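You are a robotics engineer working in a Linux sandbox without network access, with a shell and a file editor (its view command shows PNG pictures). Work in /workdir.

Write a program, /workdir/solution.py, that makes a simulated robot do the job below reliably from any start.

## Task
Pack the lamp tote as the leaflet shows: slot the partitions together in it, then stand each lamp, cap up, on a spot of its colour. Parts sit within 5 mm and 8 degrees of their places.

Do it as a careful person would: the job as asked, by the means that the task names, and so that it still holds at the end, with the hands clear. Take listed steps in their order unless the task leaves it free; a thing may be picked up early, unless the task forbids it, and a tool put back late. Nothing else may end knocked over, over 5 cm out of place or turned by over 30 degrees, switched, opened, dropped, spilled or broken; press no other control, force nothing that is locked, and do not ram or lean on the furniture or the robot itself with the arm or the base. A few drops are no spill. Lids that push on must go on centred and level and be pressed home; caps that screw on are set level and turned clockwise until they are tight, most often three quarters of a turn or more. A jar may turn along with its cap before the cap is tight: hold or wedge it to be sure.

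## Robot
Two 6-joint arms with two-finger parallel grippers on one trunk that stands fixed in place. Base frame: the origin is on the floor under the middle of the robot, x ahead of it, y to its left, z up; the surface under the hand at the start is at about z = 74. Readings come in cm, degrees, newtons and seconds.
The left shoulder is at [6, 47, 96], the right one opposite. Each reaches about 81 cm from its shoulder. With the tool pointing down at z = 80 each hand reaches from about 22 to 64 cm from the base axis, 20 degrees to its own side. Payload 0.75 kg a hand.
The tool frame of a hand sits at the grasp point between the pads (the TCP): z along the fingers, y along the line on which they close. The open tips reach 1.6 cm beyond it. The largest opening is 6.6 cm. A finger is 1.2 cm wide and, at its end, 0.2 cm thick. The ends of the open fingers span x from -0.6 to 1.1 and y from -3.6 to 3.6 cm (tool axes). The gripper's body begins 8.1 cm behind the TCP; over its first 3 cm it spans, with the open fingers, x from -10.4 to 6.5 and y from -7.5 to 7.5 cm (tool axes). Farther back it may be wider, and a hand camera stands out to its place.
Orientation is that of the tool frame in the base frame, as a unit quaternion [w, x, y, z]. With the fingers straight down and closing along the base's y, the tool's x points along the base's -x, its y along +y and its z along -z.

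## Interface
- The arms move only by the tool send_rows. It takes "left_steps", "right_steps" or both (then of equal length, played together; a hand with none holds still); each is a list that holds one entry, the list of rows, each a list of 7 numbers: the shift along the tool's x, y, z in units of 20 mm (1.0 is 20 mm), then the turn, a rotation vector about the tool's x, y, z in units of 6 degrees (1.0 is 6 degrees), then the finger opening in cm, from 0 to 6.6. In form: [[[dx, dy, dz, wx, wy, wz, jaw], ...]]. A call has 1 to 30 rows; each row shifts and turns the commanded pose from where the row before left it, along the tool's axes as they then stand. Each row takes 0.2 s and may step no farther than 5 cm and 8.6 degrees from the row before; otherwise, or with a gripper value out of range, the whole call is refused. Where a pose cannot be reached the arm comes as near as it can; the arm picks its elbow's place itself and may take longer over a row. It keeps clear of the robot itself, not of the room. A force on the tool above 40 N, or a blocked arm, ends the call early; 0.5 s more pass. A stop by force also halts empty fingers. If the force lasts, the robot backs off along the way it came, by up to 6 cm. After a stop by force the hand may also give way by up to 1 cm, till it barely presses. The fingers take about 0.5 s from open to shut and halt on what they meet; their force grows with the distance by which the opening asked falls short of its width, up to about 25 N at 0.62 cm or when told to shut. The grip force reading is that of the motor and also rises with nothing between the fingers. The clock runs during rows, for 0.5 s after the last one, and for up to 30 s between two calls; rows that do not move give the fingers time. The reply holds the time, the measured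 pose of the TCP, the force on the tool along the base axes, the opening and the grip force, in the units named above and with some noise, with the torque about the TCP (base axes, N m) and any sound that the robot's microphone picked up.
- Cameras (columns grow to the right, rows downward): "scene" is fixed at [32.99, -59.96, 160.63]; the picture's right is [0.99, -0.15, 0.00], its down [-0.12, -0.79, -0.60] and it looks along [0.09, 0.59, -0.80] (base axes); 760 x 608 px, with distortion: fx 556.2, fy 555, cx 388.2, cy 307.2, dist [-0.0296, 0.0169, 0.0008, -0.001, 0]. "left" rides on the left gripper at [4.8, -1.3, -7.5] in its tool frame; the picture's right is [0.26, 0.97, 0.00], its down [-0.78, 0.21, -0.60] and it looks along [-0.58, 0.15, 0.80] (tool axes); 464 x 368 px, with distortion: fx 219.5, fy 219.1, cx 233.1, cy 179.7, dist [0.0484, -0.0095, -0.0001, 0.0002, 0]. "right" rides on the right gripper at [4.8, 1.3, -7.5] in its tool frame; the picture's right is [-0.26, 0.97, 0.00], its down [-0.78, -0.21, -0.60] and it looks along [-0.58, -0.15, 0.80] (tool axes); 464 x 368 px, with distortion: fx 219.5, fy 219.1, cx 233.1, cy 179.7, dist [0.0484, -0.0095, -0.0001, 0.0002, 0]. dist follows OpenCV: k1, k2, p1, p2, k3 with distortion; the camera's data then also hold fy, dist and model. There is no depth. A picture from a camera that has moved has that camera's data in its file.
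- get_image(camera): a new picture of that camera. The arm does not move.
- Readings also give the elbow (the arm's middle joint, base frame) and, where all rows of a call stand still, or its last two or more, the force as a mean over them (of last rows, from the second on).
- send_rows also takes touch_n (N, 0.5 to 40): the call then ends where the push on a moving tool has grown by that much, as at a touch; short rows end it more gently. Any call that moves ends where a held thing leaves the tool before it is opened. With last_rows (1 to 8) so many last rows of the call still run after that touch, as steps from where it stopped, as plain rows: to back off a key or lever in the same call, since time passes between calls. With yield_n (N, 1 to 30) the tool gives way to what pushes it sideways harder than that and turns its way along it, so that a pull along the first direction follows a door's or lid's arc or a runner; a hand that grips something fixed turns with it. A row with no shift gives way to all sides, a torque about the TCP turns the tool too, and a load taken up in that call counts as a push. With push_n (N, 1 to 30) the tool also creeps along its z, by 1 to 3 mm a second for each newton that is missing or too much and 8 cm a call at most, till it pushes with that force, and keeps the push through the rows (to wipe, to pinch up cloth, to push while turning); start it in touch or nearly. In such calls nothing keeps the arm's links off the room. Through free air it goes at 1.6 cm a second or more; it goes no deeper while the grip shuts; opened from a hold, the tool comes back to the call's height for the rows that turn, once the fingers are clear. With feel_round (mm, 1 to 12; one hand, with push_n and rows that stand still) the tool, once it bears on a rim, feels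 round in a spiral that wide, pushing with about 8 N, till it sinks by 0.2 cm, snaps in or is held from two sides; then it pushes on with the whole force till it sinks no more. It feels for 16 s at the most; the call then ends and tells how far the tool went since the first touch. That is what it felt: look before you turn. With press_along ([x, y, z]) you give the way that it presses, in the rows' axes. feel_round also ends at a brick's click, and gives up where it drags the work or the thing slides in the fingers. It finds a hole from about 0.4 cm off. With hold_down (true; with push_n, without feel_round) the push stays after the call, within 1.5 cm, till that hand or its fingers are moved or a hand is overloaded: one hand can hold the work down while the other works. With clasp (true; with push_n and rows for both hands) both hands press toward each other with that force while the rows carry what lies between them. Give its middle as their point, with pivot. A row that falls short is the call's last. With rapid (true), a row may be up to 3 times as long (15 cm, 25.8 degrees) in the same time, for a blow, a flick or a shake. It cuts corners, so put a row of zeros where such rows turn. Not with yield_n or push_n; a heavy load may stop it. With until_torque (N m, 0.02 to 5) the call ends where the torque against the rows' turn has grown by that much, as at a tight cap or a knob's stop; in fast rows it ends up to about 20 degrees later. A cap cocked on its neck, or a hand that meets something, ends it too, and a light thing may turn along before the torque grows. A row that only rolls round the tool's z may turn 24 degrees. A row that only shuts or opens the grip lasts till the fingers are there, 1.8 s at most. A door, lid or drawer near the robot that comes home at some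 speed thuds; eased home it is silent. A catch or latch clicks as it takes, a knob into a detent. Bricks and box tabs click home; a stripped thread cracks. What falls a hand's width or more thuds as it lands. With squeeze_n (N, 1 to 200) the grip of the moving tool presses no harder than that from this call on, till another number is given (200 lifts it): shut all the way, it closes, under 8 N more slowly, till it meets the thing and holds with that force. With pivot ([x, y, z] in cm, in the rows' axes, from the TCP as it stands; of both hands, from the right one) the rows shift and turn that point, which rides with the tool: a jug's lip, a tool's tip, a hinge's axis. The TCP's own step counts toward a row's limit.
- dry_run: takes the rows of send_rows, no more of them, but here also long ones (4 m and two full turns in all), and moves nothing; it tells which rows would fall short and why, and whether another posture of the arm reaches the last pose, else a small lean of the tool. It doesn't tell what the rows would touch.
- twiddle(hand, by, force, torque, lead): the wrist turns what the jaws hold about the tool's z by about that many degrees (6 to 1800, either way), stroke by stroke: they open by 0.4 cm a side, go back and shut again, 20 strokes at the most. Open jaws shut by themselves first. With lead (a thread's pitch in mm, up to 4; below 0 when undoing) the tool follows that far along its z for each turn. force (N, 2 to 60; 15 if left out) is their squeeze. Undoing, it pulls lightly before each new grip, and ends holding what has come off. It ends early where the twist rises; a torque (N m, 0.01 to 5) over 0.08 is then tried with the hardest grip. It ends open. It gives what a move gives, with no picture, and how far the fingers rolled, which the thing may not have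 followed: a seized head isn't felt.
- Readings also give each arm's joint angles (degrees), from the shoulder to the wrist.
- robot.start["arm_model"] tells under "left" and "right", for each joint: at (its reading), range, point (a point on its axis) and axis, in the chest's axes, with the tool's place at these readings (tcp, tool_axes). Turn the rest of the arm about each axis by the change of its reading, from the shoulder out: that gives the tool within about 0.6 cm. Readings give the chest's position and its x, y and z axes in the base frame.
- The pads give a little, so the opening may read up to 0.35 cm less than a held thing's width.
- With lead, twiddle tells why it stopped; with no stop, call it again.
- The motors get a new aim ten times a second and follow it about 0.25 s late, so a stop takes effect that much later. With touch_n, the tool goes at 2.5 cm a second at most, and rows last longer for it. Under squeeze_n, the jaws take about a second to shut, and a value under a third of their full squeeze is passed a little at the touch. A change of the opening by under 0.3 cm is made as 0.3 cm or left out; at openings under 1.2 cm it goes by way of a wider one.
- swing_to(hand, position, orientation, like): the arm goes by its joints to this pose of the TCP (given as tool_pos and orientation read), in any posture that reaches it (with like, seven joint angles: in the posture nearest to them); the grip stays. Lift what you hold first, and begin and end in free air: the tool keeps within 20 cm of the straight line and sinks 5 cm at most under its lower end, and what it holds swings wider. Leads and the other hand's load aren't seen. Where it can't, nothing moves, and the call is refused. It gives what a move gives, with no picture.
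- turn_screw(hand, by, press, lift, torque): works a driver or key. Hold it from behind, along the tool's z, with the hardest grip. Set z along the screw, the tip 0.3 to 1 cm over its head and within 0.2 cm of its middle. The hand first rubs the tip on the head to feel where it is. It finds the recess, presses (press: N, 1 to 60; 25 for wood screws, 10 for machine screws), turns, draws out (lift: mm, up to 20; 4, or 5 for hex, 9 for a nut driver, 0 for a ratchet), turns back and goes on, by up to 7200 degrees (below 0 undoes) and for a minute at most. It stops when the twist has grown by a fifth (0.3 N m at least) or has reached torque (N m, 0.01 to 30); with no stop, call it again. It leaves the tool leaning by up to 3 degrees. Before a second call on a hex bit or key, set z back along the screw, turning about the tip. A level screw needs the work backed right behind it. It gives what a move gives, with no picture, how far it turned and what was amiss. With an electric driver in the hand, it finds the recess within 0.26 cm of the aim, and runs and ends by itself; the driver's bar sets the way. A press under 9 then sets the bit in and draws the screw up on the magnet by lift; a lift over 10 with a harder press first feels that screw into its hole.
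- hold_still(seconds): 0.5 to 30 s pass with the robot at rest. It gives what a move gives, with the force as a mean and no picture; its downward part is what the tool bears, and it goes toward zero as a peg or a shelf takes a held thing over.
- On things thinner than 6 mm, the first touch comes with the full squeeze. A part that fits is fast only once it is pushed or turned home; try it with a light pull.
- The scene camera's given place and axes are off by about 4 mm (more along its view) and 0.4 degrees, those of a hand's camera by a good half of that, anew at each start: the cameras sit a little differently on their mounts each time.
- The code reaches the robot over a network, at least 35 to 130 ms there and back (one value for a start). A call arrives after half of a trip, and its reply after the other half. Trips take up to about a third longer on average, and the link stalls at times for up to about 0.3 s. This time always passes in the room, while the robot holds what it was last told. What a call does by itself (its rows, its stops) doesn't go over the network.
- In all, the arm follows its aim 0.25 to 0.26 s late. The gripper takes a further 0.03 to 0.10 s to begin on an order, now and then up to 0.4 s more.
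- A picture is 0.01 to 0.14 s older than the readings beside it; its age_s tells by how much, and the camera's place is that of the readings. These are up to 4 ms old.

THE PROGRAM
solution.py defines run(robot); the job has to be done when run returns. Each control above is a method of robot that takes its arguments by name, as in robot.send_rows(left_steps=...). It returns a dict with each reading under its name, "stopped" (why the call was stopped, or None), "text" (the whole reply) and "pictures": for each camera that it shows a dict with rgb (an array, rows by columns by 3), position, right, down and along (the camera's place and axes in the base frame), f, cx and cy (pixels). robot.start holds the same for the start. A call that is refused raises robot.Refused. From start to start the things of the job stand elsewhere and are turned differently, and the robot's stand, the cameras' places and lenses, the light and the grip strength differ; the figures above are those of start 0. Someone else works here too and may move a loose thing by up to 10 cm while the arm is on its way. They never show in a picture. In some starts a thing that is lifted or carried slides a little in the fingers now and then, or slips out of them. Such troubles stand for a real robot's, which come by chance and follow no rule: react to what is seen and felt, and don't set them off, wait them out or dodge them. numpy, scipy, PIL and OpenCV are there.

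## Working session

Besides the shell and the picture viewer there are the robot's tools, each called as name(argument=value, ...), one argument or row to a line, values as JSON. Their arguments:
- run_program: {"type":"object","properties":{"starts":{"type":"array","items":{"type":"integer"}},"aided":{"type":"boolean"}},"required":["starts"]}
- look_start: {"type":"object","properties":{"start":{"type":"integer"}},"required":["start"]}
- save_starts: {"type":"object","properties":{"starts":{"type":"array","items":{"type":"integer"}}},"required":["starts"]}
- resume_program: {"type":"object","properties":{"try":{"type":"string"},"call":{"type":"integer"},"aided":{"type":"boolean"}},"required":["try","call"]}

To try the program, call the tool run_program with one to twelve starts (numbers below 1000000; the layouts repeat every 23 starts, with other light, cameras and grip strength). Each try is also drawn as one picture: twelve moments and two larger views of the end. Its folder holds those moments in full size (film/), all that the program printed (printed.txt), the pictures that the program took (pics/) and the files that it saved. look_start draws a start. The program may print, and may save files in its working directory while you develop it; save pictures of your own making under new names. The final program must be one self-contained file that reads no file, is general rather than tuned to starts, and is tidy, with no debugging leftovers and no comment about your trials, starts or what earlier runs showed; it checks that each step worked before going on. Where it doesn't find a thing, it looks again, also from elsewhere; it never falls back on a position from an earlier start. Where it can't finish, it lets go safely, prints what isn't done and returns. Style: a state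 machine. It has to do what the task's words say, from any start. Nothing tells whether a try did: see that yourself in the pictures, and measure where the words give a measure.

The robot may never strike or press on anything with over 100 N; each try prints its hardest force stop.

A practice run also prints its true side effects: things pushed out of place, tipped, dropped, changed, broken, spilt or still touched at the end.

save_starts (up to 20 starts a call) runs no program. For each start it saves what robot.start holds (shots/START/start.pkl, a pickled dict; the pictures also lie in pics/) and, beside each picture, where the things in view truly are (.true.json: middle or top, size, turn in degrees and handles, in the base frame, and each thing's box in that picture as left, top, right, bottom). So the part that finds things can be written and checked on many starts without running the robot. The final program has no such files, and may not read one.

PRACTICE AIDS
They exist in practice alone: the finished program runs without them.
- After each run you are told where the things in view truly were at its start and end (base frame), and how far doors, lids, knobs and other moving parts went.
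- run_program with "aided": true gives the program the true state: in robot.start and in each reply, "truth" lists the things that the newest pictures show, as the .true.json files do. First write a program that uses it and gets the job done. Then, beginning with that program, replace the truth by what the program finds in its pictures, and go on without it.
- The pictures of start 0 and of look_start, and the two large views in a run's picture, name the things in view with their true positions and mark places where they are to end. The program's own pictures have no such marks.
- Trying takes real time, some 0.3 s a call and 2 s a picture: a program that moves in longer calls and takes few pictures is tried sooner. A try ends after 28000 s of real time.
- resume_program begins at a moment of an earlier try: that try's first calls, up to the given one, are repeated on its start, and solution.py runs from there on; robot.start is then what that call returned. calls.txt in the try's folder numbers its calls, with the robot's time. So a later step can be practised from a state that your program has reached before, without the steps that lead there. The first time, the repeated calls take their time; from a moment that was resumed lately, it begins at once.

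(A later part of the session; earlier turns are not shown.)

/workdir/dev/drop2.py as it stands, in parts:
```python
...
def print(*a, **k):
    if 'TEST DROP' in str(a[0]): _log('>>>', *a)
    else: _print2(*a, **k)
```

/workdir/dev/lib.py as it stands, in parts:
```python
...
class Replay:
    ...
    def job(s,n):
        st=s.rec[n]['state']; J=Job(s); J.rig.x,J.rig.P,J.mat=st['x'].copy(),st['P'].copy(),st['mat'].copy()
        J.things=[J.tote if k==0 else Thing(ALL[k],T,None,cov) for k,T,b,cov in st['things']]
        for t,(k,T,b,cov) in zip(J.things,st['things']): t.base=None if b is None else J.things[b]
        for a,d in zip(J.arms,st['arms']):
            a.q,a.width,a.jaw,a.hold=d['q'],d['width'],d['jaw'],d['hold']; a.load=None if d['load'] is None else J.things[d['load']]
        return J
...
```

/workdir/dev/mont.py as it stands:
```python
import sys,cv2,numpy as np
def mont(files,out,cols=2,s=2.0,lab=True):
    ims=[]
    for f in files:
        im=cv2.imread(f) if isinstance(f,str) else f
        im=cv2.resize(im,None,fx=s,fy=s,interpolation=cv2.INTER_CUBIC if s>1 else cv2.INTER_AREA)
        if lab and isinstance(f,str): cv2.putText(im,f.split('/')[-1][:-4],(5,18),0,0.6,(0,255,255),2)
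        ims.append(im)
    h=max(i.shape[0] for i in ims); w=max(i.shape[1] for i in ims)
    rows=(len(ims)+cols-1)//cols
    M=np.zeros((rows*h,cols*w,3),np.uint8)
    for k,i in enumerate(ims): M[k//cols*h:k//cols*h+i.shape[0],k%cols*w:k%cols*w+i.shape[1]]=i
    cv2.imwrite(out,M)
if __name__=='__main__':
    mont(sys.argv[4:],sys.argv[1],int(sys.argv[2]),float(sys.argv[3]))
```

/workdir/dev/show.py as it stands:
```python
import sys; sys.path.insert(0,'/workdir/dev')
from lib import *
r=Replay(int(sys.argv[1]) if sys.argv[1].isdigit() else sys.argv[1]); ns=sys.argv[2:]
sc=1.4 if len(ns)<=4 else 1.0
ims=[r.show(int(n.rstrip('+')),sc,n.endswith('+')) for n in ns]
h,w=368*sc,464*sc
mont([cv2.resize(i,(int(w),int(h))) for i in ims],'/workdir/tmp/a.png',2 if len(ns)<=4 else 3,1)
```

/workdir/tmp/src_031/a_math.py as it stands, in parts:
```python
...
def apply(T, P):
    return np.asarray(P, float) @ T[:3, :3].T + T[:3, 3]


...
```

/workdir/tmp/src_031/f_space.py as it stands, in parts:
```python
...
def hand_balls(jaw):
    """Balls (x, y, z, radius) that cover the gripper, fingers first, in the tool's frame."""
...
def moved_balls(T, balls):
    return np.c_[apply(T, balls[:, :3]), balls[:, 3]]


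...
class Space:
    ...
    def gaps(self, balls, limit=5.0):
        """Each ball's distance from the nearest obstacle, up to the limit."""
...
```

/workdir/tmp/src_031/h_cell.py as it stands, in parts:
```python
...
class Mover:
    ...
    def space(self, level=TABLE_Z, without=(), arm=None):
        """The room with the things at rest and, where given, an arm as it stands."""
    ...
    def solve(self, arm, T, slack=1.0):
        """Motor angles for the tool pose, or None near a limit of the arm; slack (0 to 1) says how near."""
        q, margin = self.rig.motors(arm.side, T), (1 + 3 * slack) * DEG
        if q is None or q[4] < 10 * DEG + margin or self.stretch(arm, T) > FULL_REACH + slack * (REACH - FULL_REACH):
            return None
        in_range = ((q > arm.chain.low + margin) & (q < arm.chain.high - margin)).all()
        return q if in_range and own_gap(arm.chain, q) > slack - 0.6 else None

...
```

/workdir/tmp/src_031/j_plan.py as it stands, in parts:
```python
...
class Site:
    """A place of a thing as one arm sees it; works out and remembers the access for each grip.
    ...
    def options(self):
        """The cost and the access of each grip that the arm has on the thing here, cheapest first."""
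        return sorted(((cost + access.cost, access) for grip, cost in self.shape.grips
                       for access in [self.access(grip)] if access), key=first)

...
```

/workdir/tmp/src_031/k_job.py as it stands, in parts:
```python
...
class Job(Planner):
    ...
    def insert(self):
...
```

```bash
cd /workdir && cat src/a_math.py | head -111; ls runs/032* | head -40
```

```text
"""Pack the lamp tote: long partition, four short partitions, then the ten lamps.

The arms are soft and read their own pose some degrees off, so the program first calibrates them
on the tote's spots, finds every part by fitting its shape to the hand cameras' pictures, and
servoes each move with the joints' friction taken up.  Lengths are in cm, angles in radians.
"""
import functools
import itertools

import cv2
import numpy as np
from scipy.interpolate import PchipInterpolator
from scipy.spatial.distance import cdist
from scipy.spatial.transform import Rotation

DEG = np.pi / 180
UP = np.array([0.0, 0.0, 1.0])
TABLE_Z = 74.0


# ---------------------------------------------------------------- poses

def first(option):
    return option[0]


def unit(v):
    v = np.asarray(v, float)
    return v / np.maximum(np.linalg.norm(v, axis=-1, keepdims=True), 1e-12)


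def rot(v):
    return cv2.Rodrigues(np.asarray(v, float))[0]


def rotvec(R):
    return Rotation.from_matrix(R).as_rotvec()


def pose(R=None, p=(0, 0, 0)):
    T = np.eye(4)
    if R is not None:
        T[:3, :3] = R
    T[:3, 3] = p
    return T


def inv(T):
    return pose(T[:3, :3].T, -T[:3, :3].T @ T[:3, 3])


def apply(T, P):
    return np.asarray(P, float) @ T[:3, :3].T + T[:3, 3]


def flat_pose(x, y, yaw, z=TABLE_Z):
    return pose(rot([0, 0, yaw]), [x, y, z])


def flat_of(T):
    return np.array([T[0, 3], T[1, 3], np.arctan2(T[1, 0], T[0, 0])])


def shifted(T, d):
    return pose(T[:3, :3], T[:3, 3] + d)


def twisted(T, x):
    """T turned by x[:3] about its own origin and shifted by x[3:], both along the outer axes."""
    return pose(rot(x[:3]) @ T[:3, :3], T[:3, 3] + x[3:])


def twist_between(A, B):
    """The x for which twisted(A, x) is B."""
    return np.r_[rotvec(B[:3, :3] @ A[:3, :3].T), B[:3, 3] - A[:3, 3]]


def spread(turn, shift):
    """Covariance of a twist from standard deviations in degrees and cm."""
    return np.diag(np.r_[np.ones(3) * turn * DEG, np.ones(3) * shift] ** 2)


def seen_from(frame, cov, origin):
    """A twist's covariance, given about a frame's origin and axes, about origin and the outer axes."""
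    A = np.kron(np.eye(2), frame[:3, :3])
    A[3:, :3] = np.cross(origin - frame[:3, 3], np.eye(3)) @ frame[:3, :3]
    return A @ cov @ A.T


def distance(A, B):
    return np.linalg.norm(A[:3, 3] - B[:3, 3])


def wrap(a):
    return (a + np.pi) % (2 * np.pi) - np.pi


def heading(a):
    return np.array([np.cos(a), np.sin(a), 0.0])


def tool_axes(azimuth, tilt, flipped=False):
    """Fingers leaning by tilt toward azimuth, jaws level; the camera trails unless flipped."""
    R = rot([0, 0, azimuth]) @ rot([0, -tilt, 0])
    return R @ np.diag([1.0, -1, -1] if flipped else [-1.0, 1, -1])


def grid(*axes):
    return np.stack(np.meshgrid(*axes, indexing='ij'), -1).reshape(-1, len(axes)).astype(float)


runs/032_start3006:
calls.txt
film
film.png
follow.pkl
log.txt
pics
printed.txt
solution.py
start.pkl
views.pkl

runs/032_start3012:
calls.txt
film
film.png
follow.pkl
log.txt
pics
printed.txt
solution.py
start.pkl
views.pkl

runs/032_start3013:
calls.txt
film
film.png
follow.pkl
log.txt
pics
printed.txt
solution.py
start.pkl
views.pkl

runs/032_start3014:
calls.txt
film
film.png
```

```bash
cd /workdir && cat runs/032_start3016/printed.txt | tail -20; grep -n ">>>" runs/032_start3016/log.txt; awk 'NR>=0' runs/032_start3016/log.txt | tail -90 | cut -c1-200
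```

```text
Trouble in insert: the left arm was stopped: stopped in row 8 (left hand): the held thing left the tool; the commanded pose is now the measured one
Trouble in choose: no grip is found for the blue lamp
Trouble in choose: no grip is found for the blue lamp
Trouble in choose: no grip is found for the blue lamp
Trouble in choose: no grip is found for the blue lamp
Trouble in choose: no grip is found for the blue lamp
Not done: blue lamp, white lamp, white lamp
calls 506 pics 159 clock 1093.2 cpu 79
348:>>> Trouble in insert: the left arm was stopped: stopped in row 8 (left hand): the held thing left the tool; the commanded pose is now the measured one
422:>>> Trouble in choose: no grip is found for the blue lamp
425:>>> Trouble in choose: no grip is found for the blue lamp
428:>>> Trouble in choose: no grip is found for the blue lamp
431:>>> Trouble in choose: no grip is found for the blue lamp
434:>>> Trouble in choose: no grip is found for the blue lamp
437:>>> Not done: blue lamp, white lamp, white lamp
438:>>> calls 506 pics 159 clock 1093.2 cpu 79
CARRY t=928 call=427 cpu=61
INSERT t=928 call=427 cpu=61 right x -0.2 z 6.1 tilt 0 flip 0 lean 0 cost 0.57
   v143 left tote True 143/184 [-0.02 -0.02 -0.74  0.14 -0.07 -0.01] jumps 0 est-true [-0.02 -0.04  0.  ] dyaw -0.0 tilt 0.0/0
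   v144 right tote True 166/172 [-0.04 -0.05  0.1  -0.01 -0.03  0.02] jumps 0 est-true [-0.02 -0.05  0.  ] dyaw 0.0 tilt 0.0/0
   v[143, 144] load True 96/106 slid [-0.15  0.88 -0.02 -0.02  0.02  0.02] w 2.45 est-true [-0.08 -0.09 -0.05] dyaw 0.0 tilt 1.0/0
   settle 0.21 -> 0.17 in 7
   lower True off [ 0.03  0.18  0.38 -0.26  0.02 -0.08] F [4.3, 4.7, 3.3]
   lower True off [-0.01 -0.05  0.14 -0.19  0.02  0.07] F [0.7, 0.2, 3.1]
   v145 left tote True 126/184 [-0.01 -0.02  0.05 -0.08 -0.   -0.  ] jumps 0 est-true [-0.08 -0.05  0.  ] dyaw 0.0 tilt 0.0/0
   v146 right tote True 73/75 [-0.02 -0.   -0.05  0.03 -0.01  0.01] jumps 0 est-true [-0.06 -0.06  0.  ] dyaw 0.0 tilt 0.0/0
   v[145, 146] load True 32/49 slid [-0.16 -0.61 -0.01  0.    0.02 -0.03] w 2.45 est-true [-0.02 -0.05 -0.02] dyaw 0.0 tilt 0.8/1
   grip right (3.8000000000000003,) width 3.75 force 0.1
   v147 left tote True 151/210 [-0.01 -0.01  0.15  0.01 -0.02 -0.  ] jumps 0 est-true [-0.05 -0.07  0.  ] dyaw 0.1 tilt 0.0/0
   v148 right tote True 124/124 [-0.   -0.01 -0.06  0.05 -0.02  0.01] jumps 0 est-true [-0.03 -0.08  0.  ] dyaw 0.1 tilt 0.0/0
   packed ye 0.05/0.1 gr 0.23/0.1 sh 0.04/0.3 sh 0.12/0.2 sh 0.09/0.3 sh 0.12/0.8 re 0.20/0.0 gr 0.10/0.1 lo 0.18/1.0 re 0.06/0.1 ye 0.05/0.1 bl 0.08/0.1
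CHOOSE t=963 call=447 cpu=63
FETCH t=963 call=447 cpu=65 white lamp [41.83 18.98 74.01] left x 0.0 z 6.2 tilt 0 flip 0 lean 0 cost 0.00 goal None
   v149 left tote None 44/47
   v149 confirms ['white ', 'blue l'] missing []
   v150 left tote None 40/48
   v150 confirms ['white ', 'blue l'] missing []
   settle 0.21 -> 0.17 in 1
   settle 0.21 -> 0.21 in 0
   grip left (0, 24) width 2.42 force 22.4
   v[151] load True 45/46 slid [ 0.06  0.03  0.    0.02 -0.   -0.06] w 2.42 est-true [0.04 0.02 0.17] dyaw 0.0 tilt 0.2/0
CARRY t=985 call=457 cpu=66
SET_DOWN t=985 call=457 cpu=66
   v152 left tote True 110/129 [ 0.   -0.01 -0.16  0.    0.07 -0.  ] jumps 0 est-true [-0.02 -0.06  0.  ] dyaw 0.0 tilt 0.0/0
   v152 confirms [] missing []
   v[152] load True 48/49 slid [ 0.06 -1.49  0.    0.14  0.   -0.04] w 2.42 est-true [-0.14  0.14  0.16] dyaw 0.0 tilt 1.4/0
   lower True off [-0.06 -0.13 -0.13  0.02  0.03  0.21] F [-1.1, 0.0, 6.7]
   grip left (3.8000000000000003,) width 3.84 force 0.1
   v153 left tote True 139/166 [-0.   -0.02 -0.06  0.    0.01 -0.  ] jumps 0 est-true [-0.02 -0.06  0.  ] dyaw 0.0 tilt 0.0/0
   v153 confirms ['white '] missing []
CHOOSE t=1006 call=465 cpu=66
FETCH t=1006 call=465 cpu=68 white lamp [60.21 27.37 74.01] left x 0.0 z 6.2 tilt 10 flip 0 lean 0 cost 0.00 goal None
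   v154 left tote None 0/0
   v154 confirms ['white '] missing []
   v155 left tote None 0/0
   v155 confirms ['white '] missing []
   settle 0.30 -> 0.12 in 1
   settle 0.22 -> 0.22 in 0
   grip left (0, 24) width 2.42 force 21.5
   v[156] load True 55/55 slid [ 0.09 -0.19 -0.01 -0.   -0.   -0.08] w 2.45 est-true [ 0.02 -0.05  0.16] dyaw 0.0 tilt 0.5/0
CARRY t=1027 call=475 cpu=69
SET_DOWN t=1027 call=475 cpu=69
   v157 left tote True 97/113 [-0.01 -0.   -0.04  0.04  0.03  0.  ] jumps 0 est-true [-0.01 -0.05  0.  ] dyaw 0.0 tilt 0.0/0
   v157 confirms ['blue l'] missing []
   v[157] load True 54/54 slid [ 0.01 -0.19 -0.    0.02 -0.   -0.03] w 2.45 est-true [0.01 0.18 0.22] dyaw 0.0 tilt 0.4/0
   lower True off [-0.1  -0.05 -0.02 -0.01 -0.04  0.2 ] F [0.7, -1.8, 7.6]
   grip left (3.8000000000000003,) width 3.75 force 0.0
   v158 left tote True 135/166 [-0.   -0.02 -0.1  -0.   -0.01 -0.  ] jumps 0 est-true [-0.01 -0.05  0.  ] dyaw 0.0 tilt 0.0/0
   v158 confirms ['white ', 'blue l'] missing []
CHOOSE t=1043 call=482 cpu=70
>>> Trouble in choose: no grip is found for the blue lamp
RECOVER t=1043 call=482 cpu=72
CHOOSE t=1051 call=486 cpu=72
>>> Trouble in choose: no grip is found for the blue lamp
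RECOVER t=1051 call=486 cpu=74
CHOOSE t=1059 call=490 cpu=74
>>> Trouble in choose: no grip is found for the blue lamp
RECOVER t=1059 call=490 cpu=75
CHOOSE t=1066 call=494 cpu=75
>>> Trouble in choose: no grip is found for the blue lamp
RECOVER t=1066 call=494 cpu=77
CHOOSE t=1074 call=498 cpu=77
>>> Trouble in choose: no grip is found for the blue lamp
RECOVER t=1074 call=498 cpu=79
FINISH t=1081 call=502 cpu=79
>>> Not done: blue lamp, white lamp, white lamp
>>> calls 506 pics 159 clock 1093.2 cpu 79
leaflet [73.94  8.32 74.  ] 9.292229002453016
tote [47.49 -1.15 74.  ] -95.99449640519703
yellow lamp [45.25  4.86 74.41] -50.995042711802384
green lamp [44.86 -0.95 74.4 ] -50.99230474344371
white lamp [34.08  0.35 74.  ] -59.998706029248716
wide holder [ 48.25 -26.8   74.03] 13.37596257396347
short partition [48.4   7.34 74.44] 174.26642832299493
short partition [47.24 -4.1  74.43] -5.971361707182965
short partition [46.64 -9.61 74.45] -6.298949256138083
short partition [47.86  1.68 74.51] -6.564930203337786
red lamp [46.04 10.47 74.4 ] 39.00573592065116
green lamp [50.4  -1.39 74.4 ] 39.00539470467865
white lamp [33.18  9.17 74.  ] -59.998027569300945
narrow holder [62.48  0.94 74.  ] 102.15731753336412
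long partition [47.54 -1.04 74.51] -96.14755979691853
red lamp [51.45  9.88 74.4 ] -50.99330944663915
yellow lamp [50.94  4.25 74.41] -50.99619297093962
blue lamp [44.05 -6.6  74.4 ] 54.00524898619069
blue lamp [53.35 15.98 76.72] 19.490165195010306
```

```bash
cd /workdir && sed -n 335,362p runs/032_start3016/log.txt | cut -c1-200; python dev/show.py 032_start3016 149 157 158 153
```

```text
CHOOSE t=854 call=394 cpu=52
FETCH t=854 call=394 cpu=53 blue lamp [59.19 37.36 73.99] left x 0.0 z 6.2 tilt 20 flip 0 lean 0 cost 0.00 goal [ 5.7  -2.85]
   v133 left tote None 0/0
   v133 confirms ['blue l', 'white '] missing []
   v134 left tote None 0/0
   v134 confirms ['blue l', 'white '] missing []
   settle 0.09 -> 0.09 in 0
   settle 0.09 -> 0.09 in 0
   grip left (0, 24) width 2.45 force 21.8
   v[135] load True 67/67 slid [ 0.18 -0.01 -0.06 -0.04  0.02  0.06] w 2.45 est-true [ 0.11 -0.    0.01] dyaw 0.0 tilt 0.4/0
CARRY t=872 call=403 cpu=54
INSERT t=872 call=403 cpu=54 left x -0.0 z 6.3 tilt 20 flip 0 lean 0 cost 0.32
   STOPPED send_rows stopped in row 8 (left hand): the held thing left the tool; the commanded pose is now the measured one []
>>> Trouble in insert: the left arm was stopped: stopped in row 8 (left hand): the held thing left the tool; the commanded pose is now the measured one
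RECOVER t=882 call=405 cpu=54
   grip left (2.2,) width 2.2 force 0.2
SEARCH t=889 call=410 cpu=54
   v136 left tote False 10/46
   v136 confirms ['leafle', 'white '] missing ['blue lamp']
   v137 left tote True 132/152 [-0.02  0.01 -0.03 -0.04  0.03 -0.  ] jumps 0 est-true [-0.02 -0.02  0.  ] dyaw 0.0 tilt 0.0/0
   v138 left tote True 82/95 [-0.01  0.   -0.06  0.   -0.02 -0.  ] jumps 0 est-true [-0.02 -0.03  0.  ] dyaw 0.0 tilt 0.0/0
   v139 left tote None 43/46
   v[137, 138, 139] add_lamp blue lamp 1 True est-true [ 0.07 -0.05  0.02] dyaw 0.0 tilt 100.0/101
CHOOSE t=906 call=418 cpu=58
FETCH t=906 call=418 cpu=60 blue lamp [ 33.57 -13.48  74.  ] right x 0.0 z 6.2 tilt 0 flip 0 lean 0 cost 0.00 goal [ 5.7  -2.85]
   v140 right tote True 132/175 [-0.01 -0.02 -0.01 -0.   -0.02 -0.  ] jumps 0 est-true [-0.02 -0.03  0.  ] dyaw 0.0 tilt 0.0/0
   v140 confirms ['wide h', 'blue l'] missing []
   v141 right tote True 136/154 [ 0.   -0.01 -0.05 -0.01 -0.07 -0.  ] jumps 0 est-true [-0.02 -0.04  0.  ] dyaw 0.0 tilt 0.0/0
```

View /workdir/tmp/a.png

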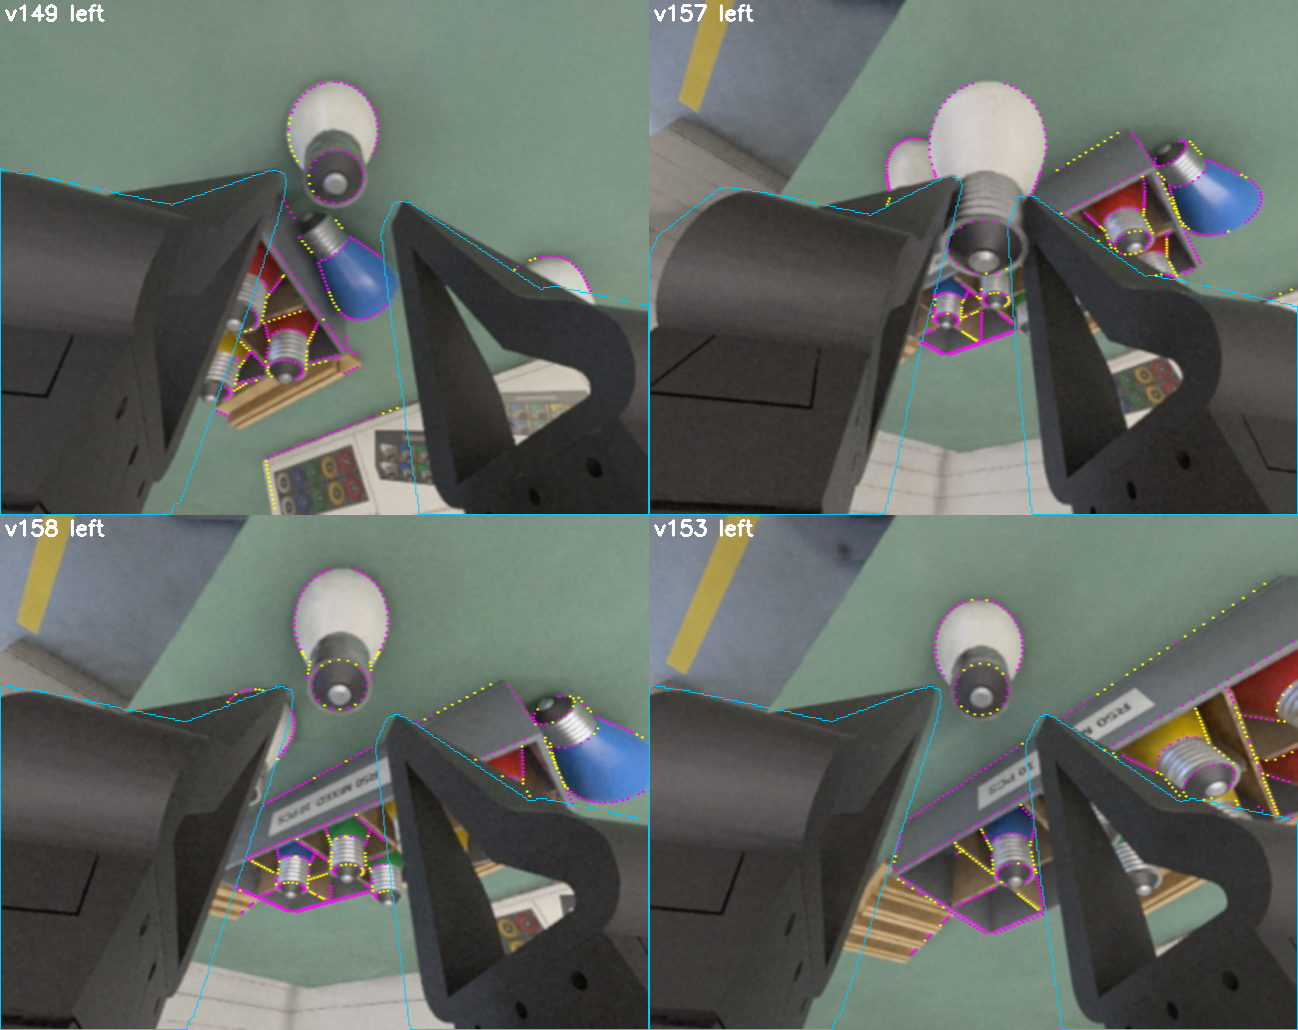

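```bash
cd /workdir && cat > tmp/t1.py <<'E'
import sys; sys.path.insert(0,'/workdir/dev')
from lib import *
r=Replay(sys.argv[1]); J=r.job(int(sys.argv[2]))
for th in J.things:
    if th.shape.round and th.base is None and th.T[2,2]<0.9:
        T=th.T; print(th.shape.name,T[:3,3],T[:3,2])
        sp=J.space(0,without=[th])
        print('gap glass/cap',sp.gaps(np.array([np.r_[apply(T,[0,0,1.0]),2.49],np.r_[apply(T,[0,0,6.25]),1.32]])))
        for slack in (1,0.3):
          for arm in J.arms:
            s=Site(J,arm,th,T,None,slack); o=s.options(); print(slack,arm.side,len(o))
        for arm in J.arms:
            sp=J.space(without=[th])
            rows=[]
            for grip,c in th.shape.grips:
                for turn in th.shape.TURNS:
                    G=T@turn@grip
                    if J.solve(arm,G,0.3) is None: continue
                    g=sp.gaps(moved_balls(G,hand_balls(3.5))); g0=J.space(0,without=[th]).gaps(moved_balls(G,hand_balls(3.5)))
                    rows.append((g.min(),g.argmin(),g0.min(),g0.argmin(),np.degrees(np.arccos(-grip[2,2])),np.degrees(np.arcsin(G[2,1])),np.degrees(np.arccos(-G[2,2]))))
            for x in sorted(rows,reverse=True)[:8]: print(arm.side,np.array(x))
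E
python tmp/t1.py 032_start3016 158; for s in 3023 3024; do grep -n "no grip" -B12 runs/033_start$s/log.txt | grep -E "add_lamp|no grip|GIVEUP" | head; done
```

```text
blue lamp [53.279 15.948 76.722] [-0.977 -0.114 -0.181]
gap glass/cap [0.357 0.399]
1 left 0
1 right 0
0.3 left 0
0.3 right 0
left [ -0.1     0.     -0.1     0.    105.    -41.751  41.759]
left [ -0.102   3.     -0.102   3.    105.     41.751  41.759]
left [ -0.154   0.     -0.139   1.    120.     41.751  44.16 ]
left [ -0.164   3.     -0.145   2.    120.    -41.751  44.16 ]
left [ -0.177   0.     -0.177   0.     90.    -41.751  43.642]
left [-0.188  3.    -0.188  3.    90.    41.751 43.642]
left [ -0.244   0.     -0.244   0.     75.    -41.751  49.302]
left [ -0.25    3.     -0.226   2.    135.    -41.751  50.212]
518:>>> Trouble in choose: no grip is found for the green lamp
521:>>> Trouble in choose: no grip is found for the green lamp
524:>>> Trouble in choose: no grip is found for the green lamp
527:>>> Trouble in choose: no grip is found for the green lamp
411:>>> Trouble in choose: no grip is found for the yellow lamp
414:>>> Trouble in choose: no grip is found for the yellow lamp
417:>>> Trouble in choose: no grip is found for the yellow lamp
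```

```bash
cd /workdir && for s in 3023 3024; do grep -n -m1 "no grip" -B400 runs/033_start$s/log.txt | grep -E "add_lamp|no grip|GIVEUP" | tail -2;  grep -n -m1 "no grip" -B4 runs/033_start$s/log.txt | cut -c1-150; done
```

```text
491-   v[181, 182, 183] add_lamp green lamp 3 True est-true [ 0.33  0.79 -0.06] dyaw 0.0 tilt 101.8/101
518:>>> Trouble in choose: no grip is found for the green lamp
514-   v191 left tote True 171/194 [ 0.   -0.    0.05  0.02  0.02 -0.  ] jumps 0 est-true [0.52 0.37 0.  ] dyaw 0.6 tilt 0.0/0
515-   v192 right tote True 138/140 [ 0.01  0.04 -0.08 -0.   -0.02 -0.02] jumps 0 est-true [0.52 0.35 0.  ] dyaw 0.5 tilt 0.0/0
516-   packed sh 0.12/0.6 sh 0.07/0.5 sh 0.18/0.4 sh 0.14/0.5 gr 0.19/0.0 lo 0.15/0.5 re 0.16/0.1 re 0.20/0.1 ye 0.20/0.1 ye 0.07/0.1
517-CHOOSE t=1294 call=571 cpu=87
518:>>> Trouble in choose: no grip is found for the green lamp
390-   v[150, 151, 152] add_lamp yellow lamp 3 True est-true [-0.18  0.03  0.07] dyaw 0.0 tilt 99.1/101
411:>>> Trouble in choose: no grip is found for the yellow lamp
407-   grip left (3.8000000000000003,) width 3.84 force 0.2
408-   v157 left tote None 51/78
409-   v157 confirms ['leafle', 'white '] missing []
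410-CHOOSE t=922 call=449 cpu=58
411:>>> Trouble in choose: no grip is found for the yellow lamp
```

```bash
cd /workdir && python tmp/t1.py 033_start3023 192; python tmp/t1.py 033_start3024 157; python dev/show.py 033_start3023 181+ 183+ ; cp tmp/a.png tmp/b.png; python dev/show.py 033_start3024 151+ 152+; python -c "
import cv2,numpy as np
cv2.imwrite('tmp/a.png',np.vstack([cv2.imread('tmp/b.png'),cv2.imread('tmp/a.png')]))"
```

```text
green lamp [64.256 -0.395 76.658] [ 0.883 -0.427 -0.197]
gap glass/cap [ 3.308 -0.1  ]
1 left 0
1 right 0
0.3 left 0
0.3 right 0
yellow lamp [41.273  3.898 76.705] [ 0.75  -0.642 -0.16 ]
gap glass/cap [3.186 0.54 ]
1 left 0
1 right 0
0.3 left 0
0.3 right 0
left [  0.069   2.      0.069   2.    135.    -32.683  45.788]
left [  0.066   2.      0.081   1.    135.     32.683  45.788]
left [  0.009   1.      0.009   1.    120.     32.683  37.293]
left [ -0.012   2.     -0.012   2.    120.    -32.683  37.293]
left [ -0.044   9.     -0.044   9.    135.    -26.466  42.624]
left [ -0.073   2.     -0.073   2.    105.    -32.683  32.906]
left [ -0.082   1.     -0.082   1.    135.     17.921  39.084]
left [ -0.1     2.     -0.1     2.    135.    -17.921  39.084]
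right [ -0.044   9.     -0.044   9.    135.    -26.466  42.624]
right [ -0.129   3.      0.044   9.    135.    -41.182  50.726]
right [ -0.18   10.     -0.18   10.    135.     41.182  50.726]
right [ -0.224   9.     -0.224   9.    120.    -41.182  44.208]
right [ -0.243  10.     -0.243  10.    135.     26.466  42.624]
right [ -0.304   0.     -0.258  10.    120.     55.728  56.802]
right [ -0.304   9.     -0.304   9.    120.    -26.466  32.573]
right [ -0.31    3.     -0.033  13.    120.    -55.728  56.802]
```

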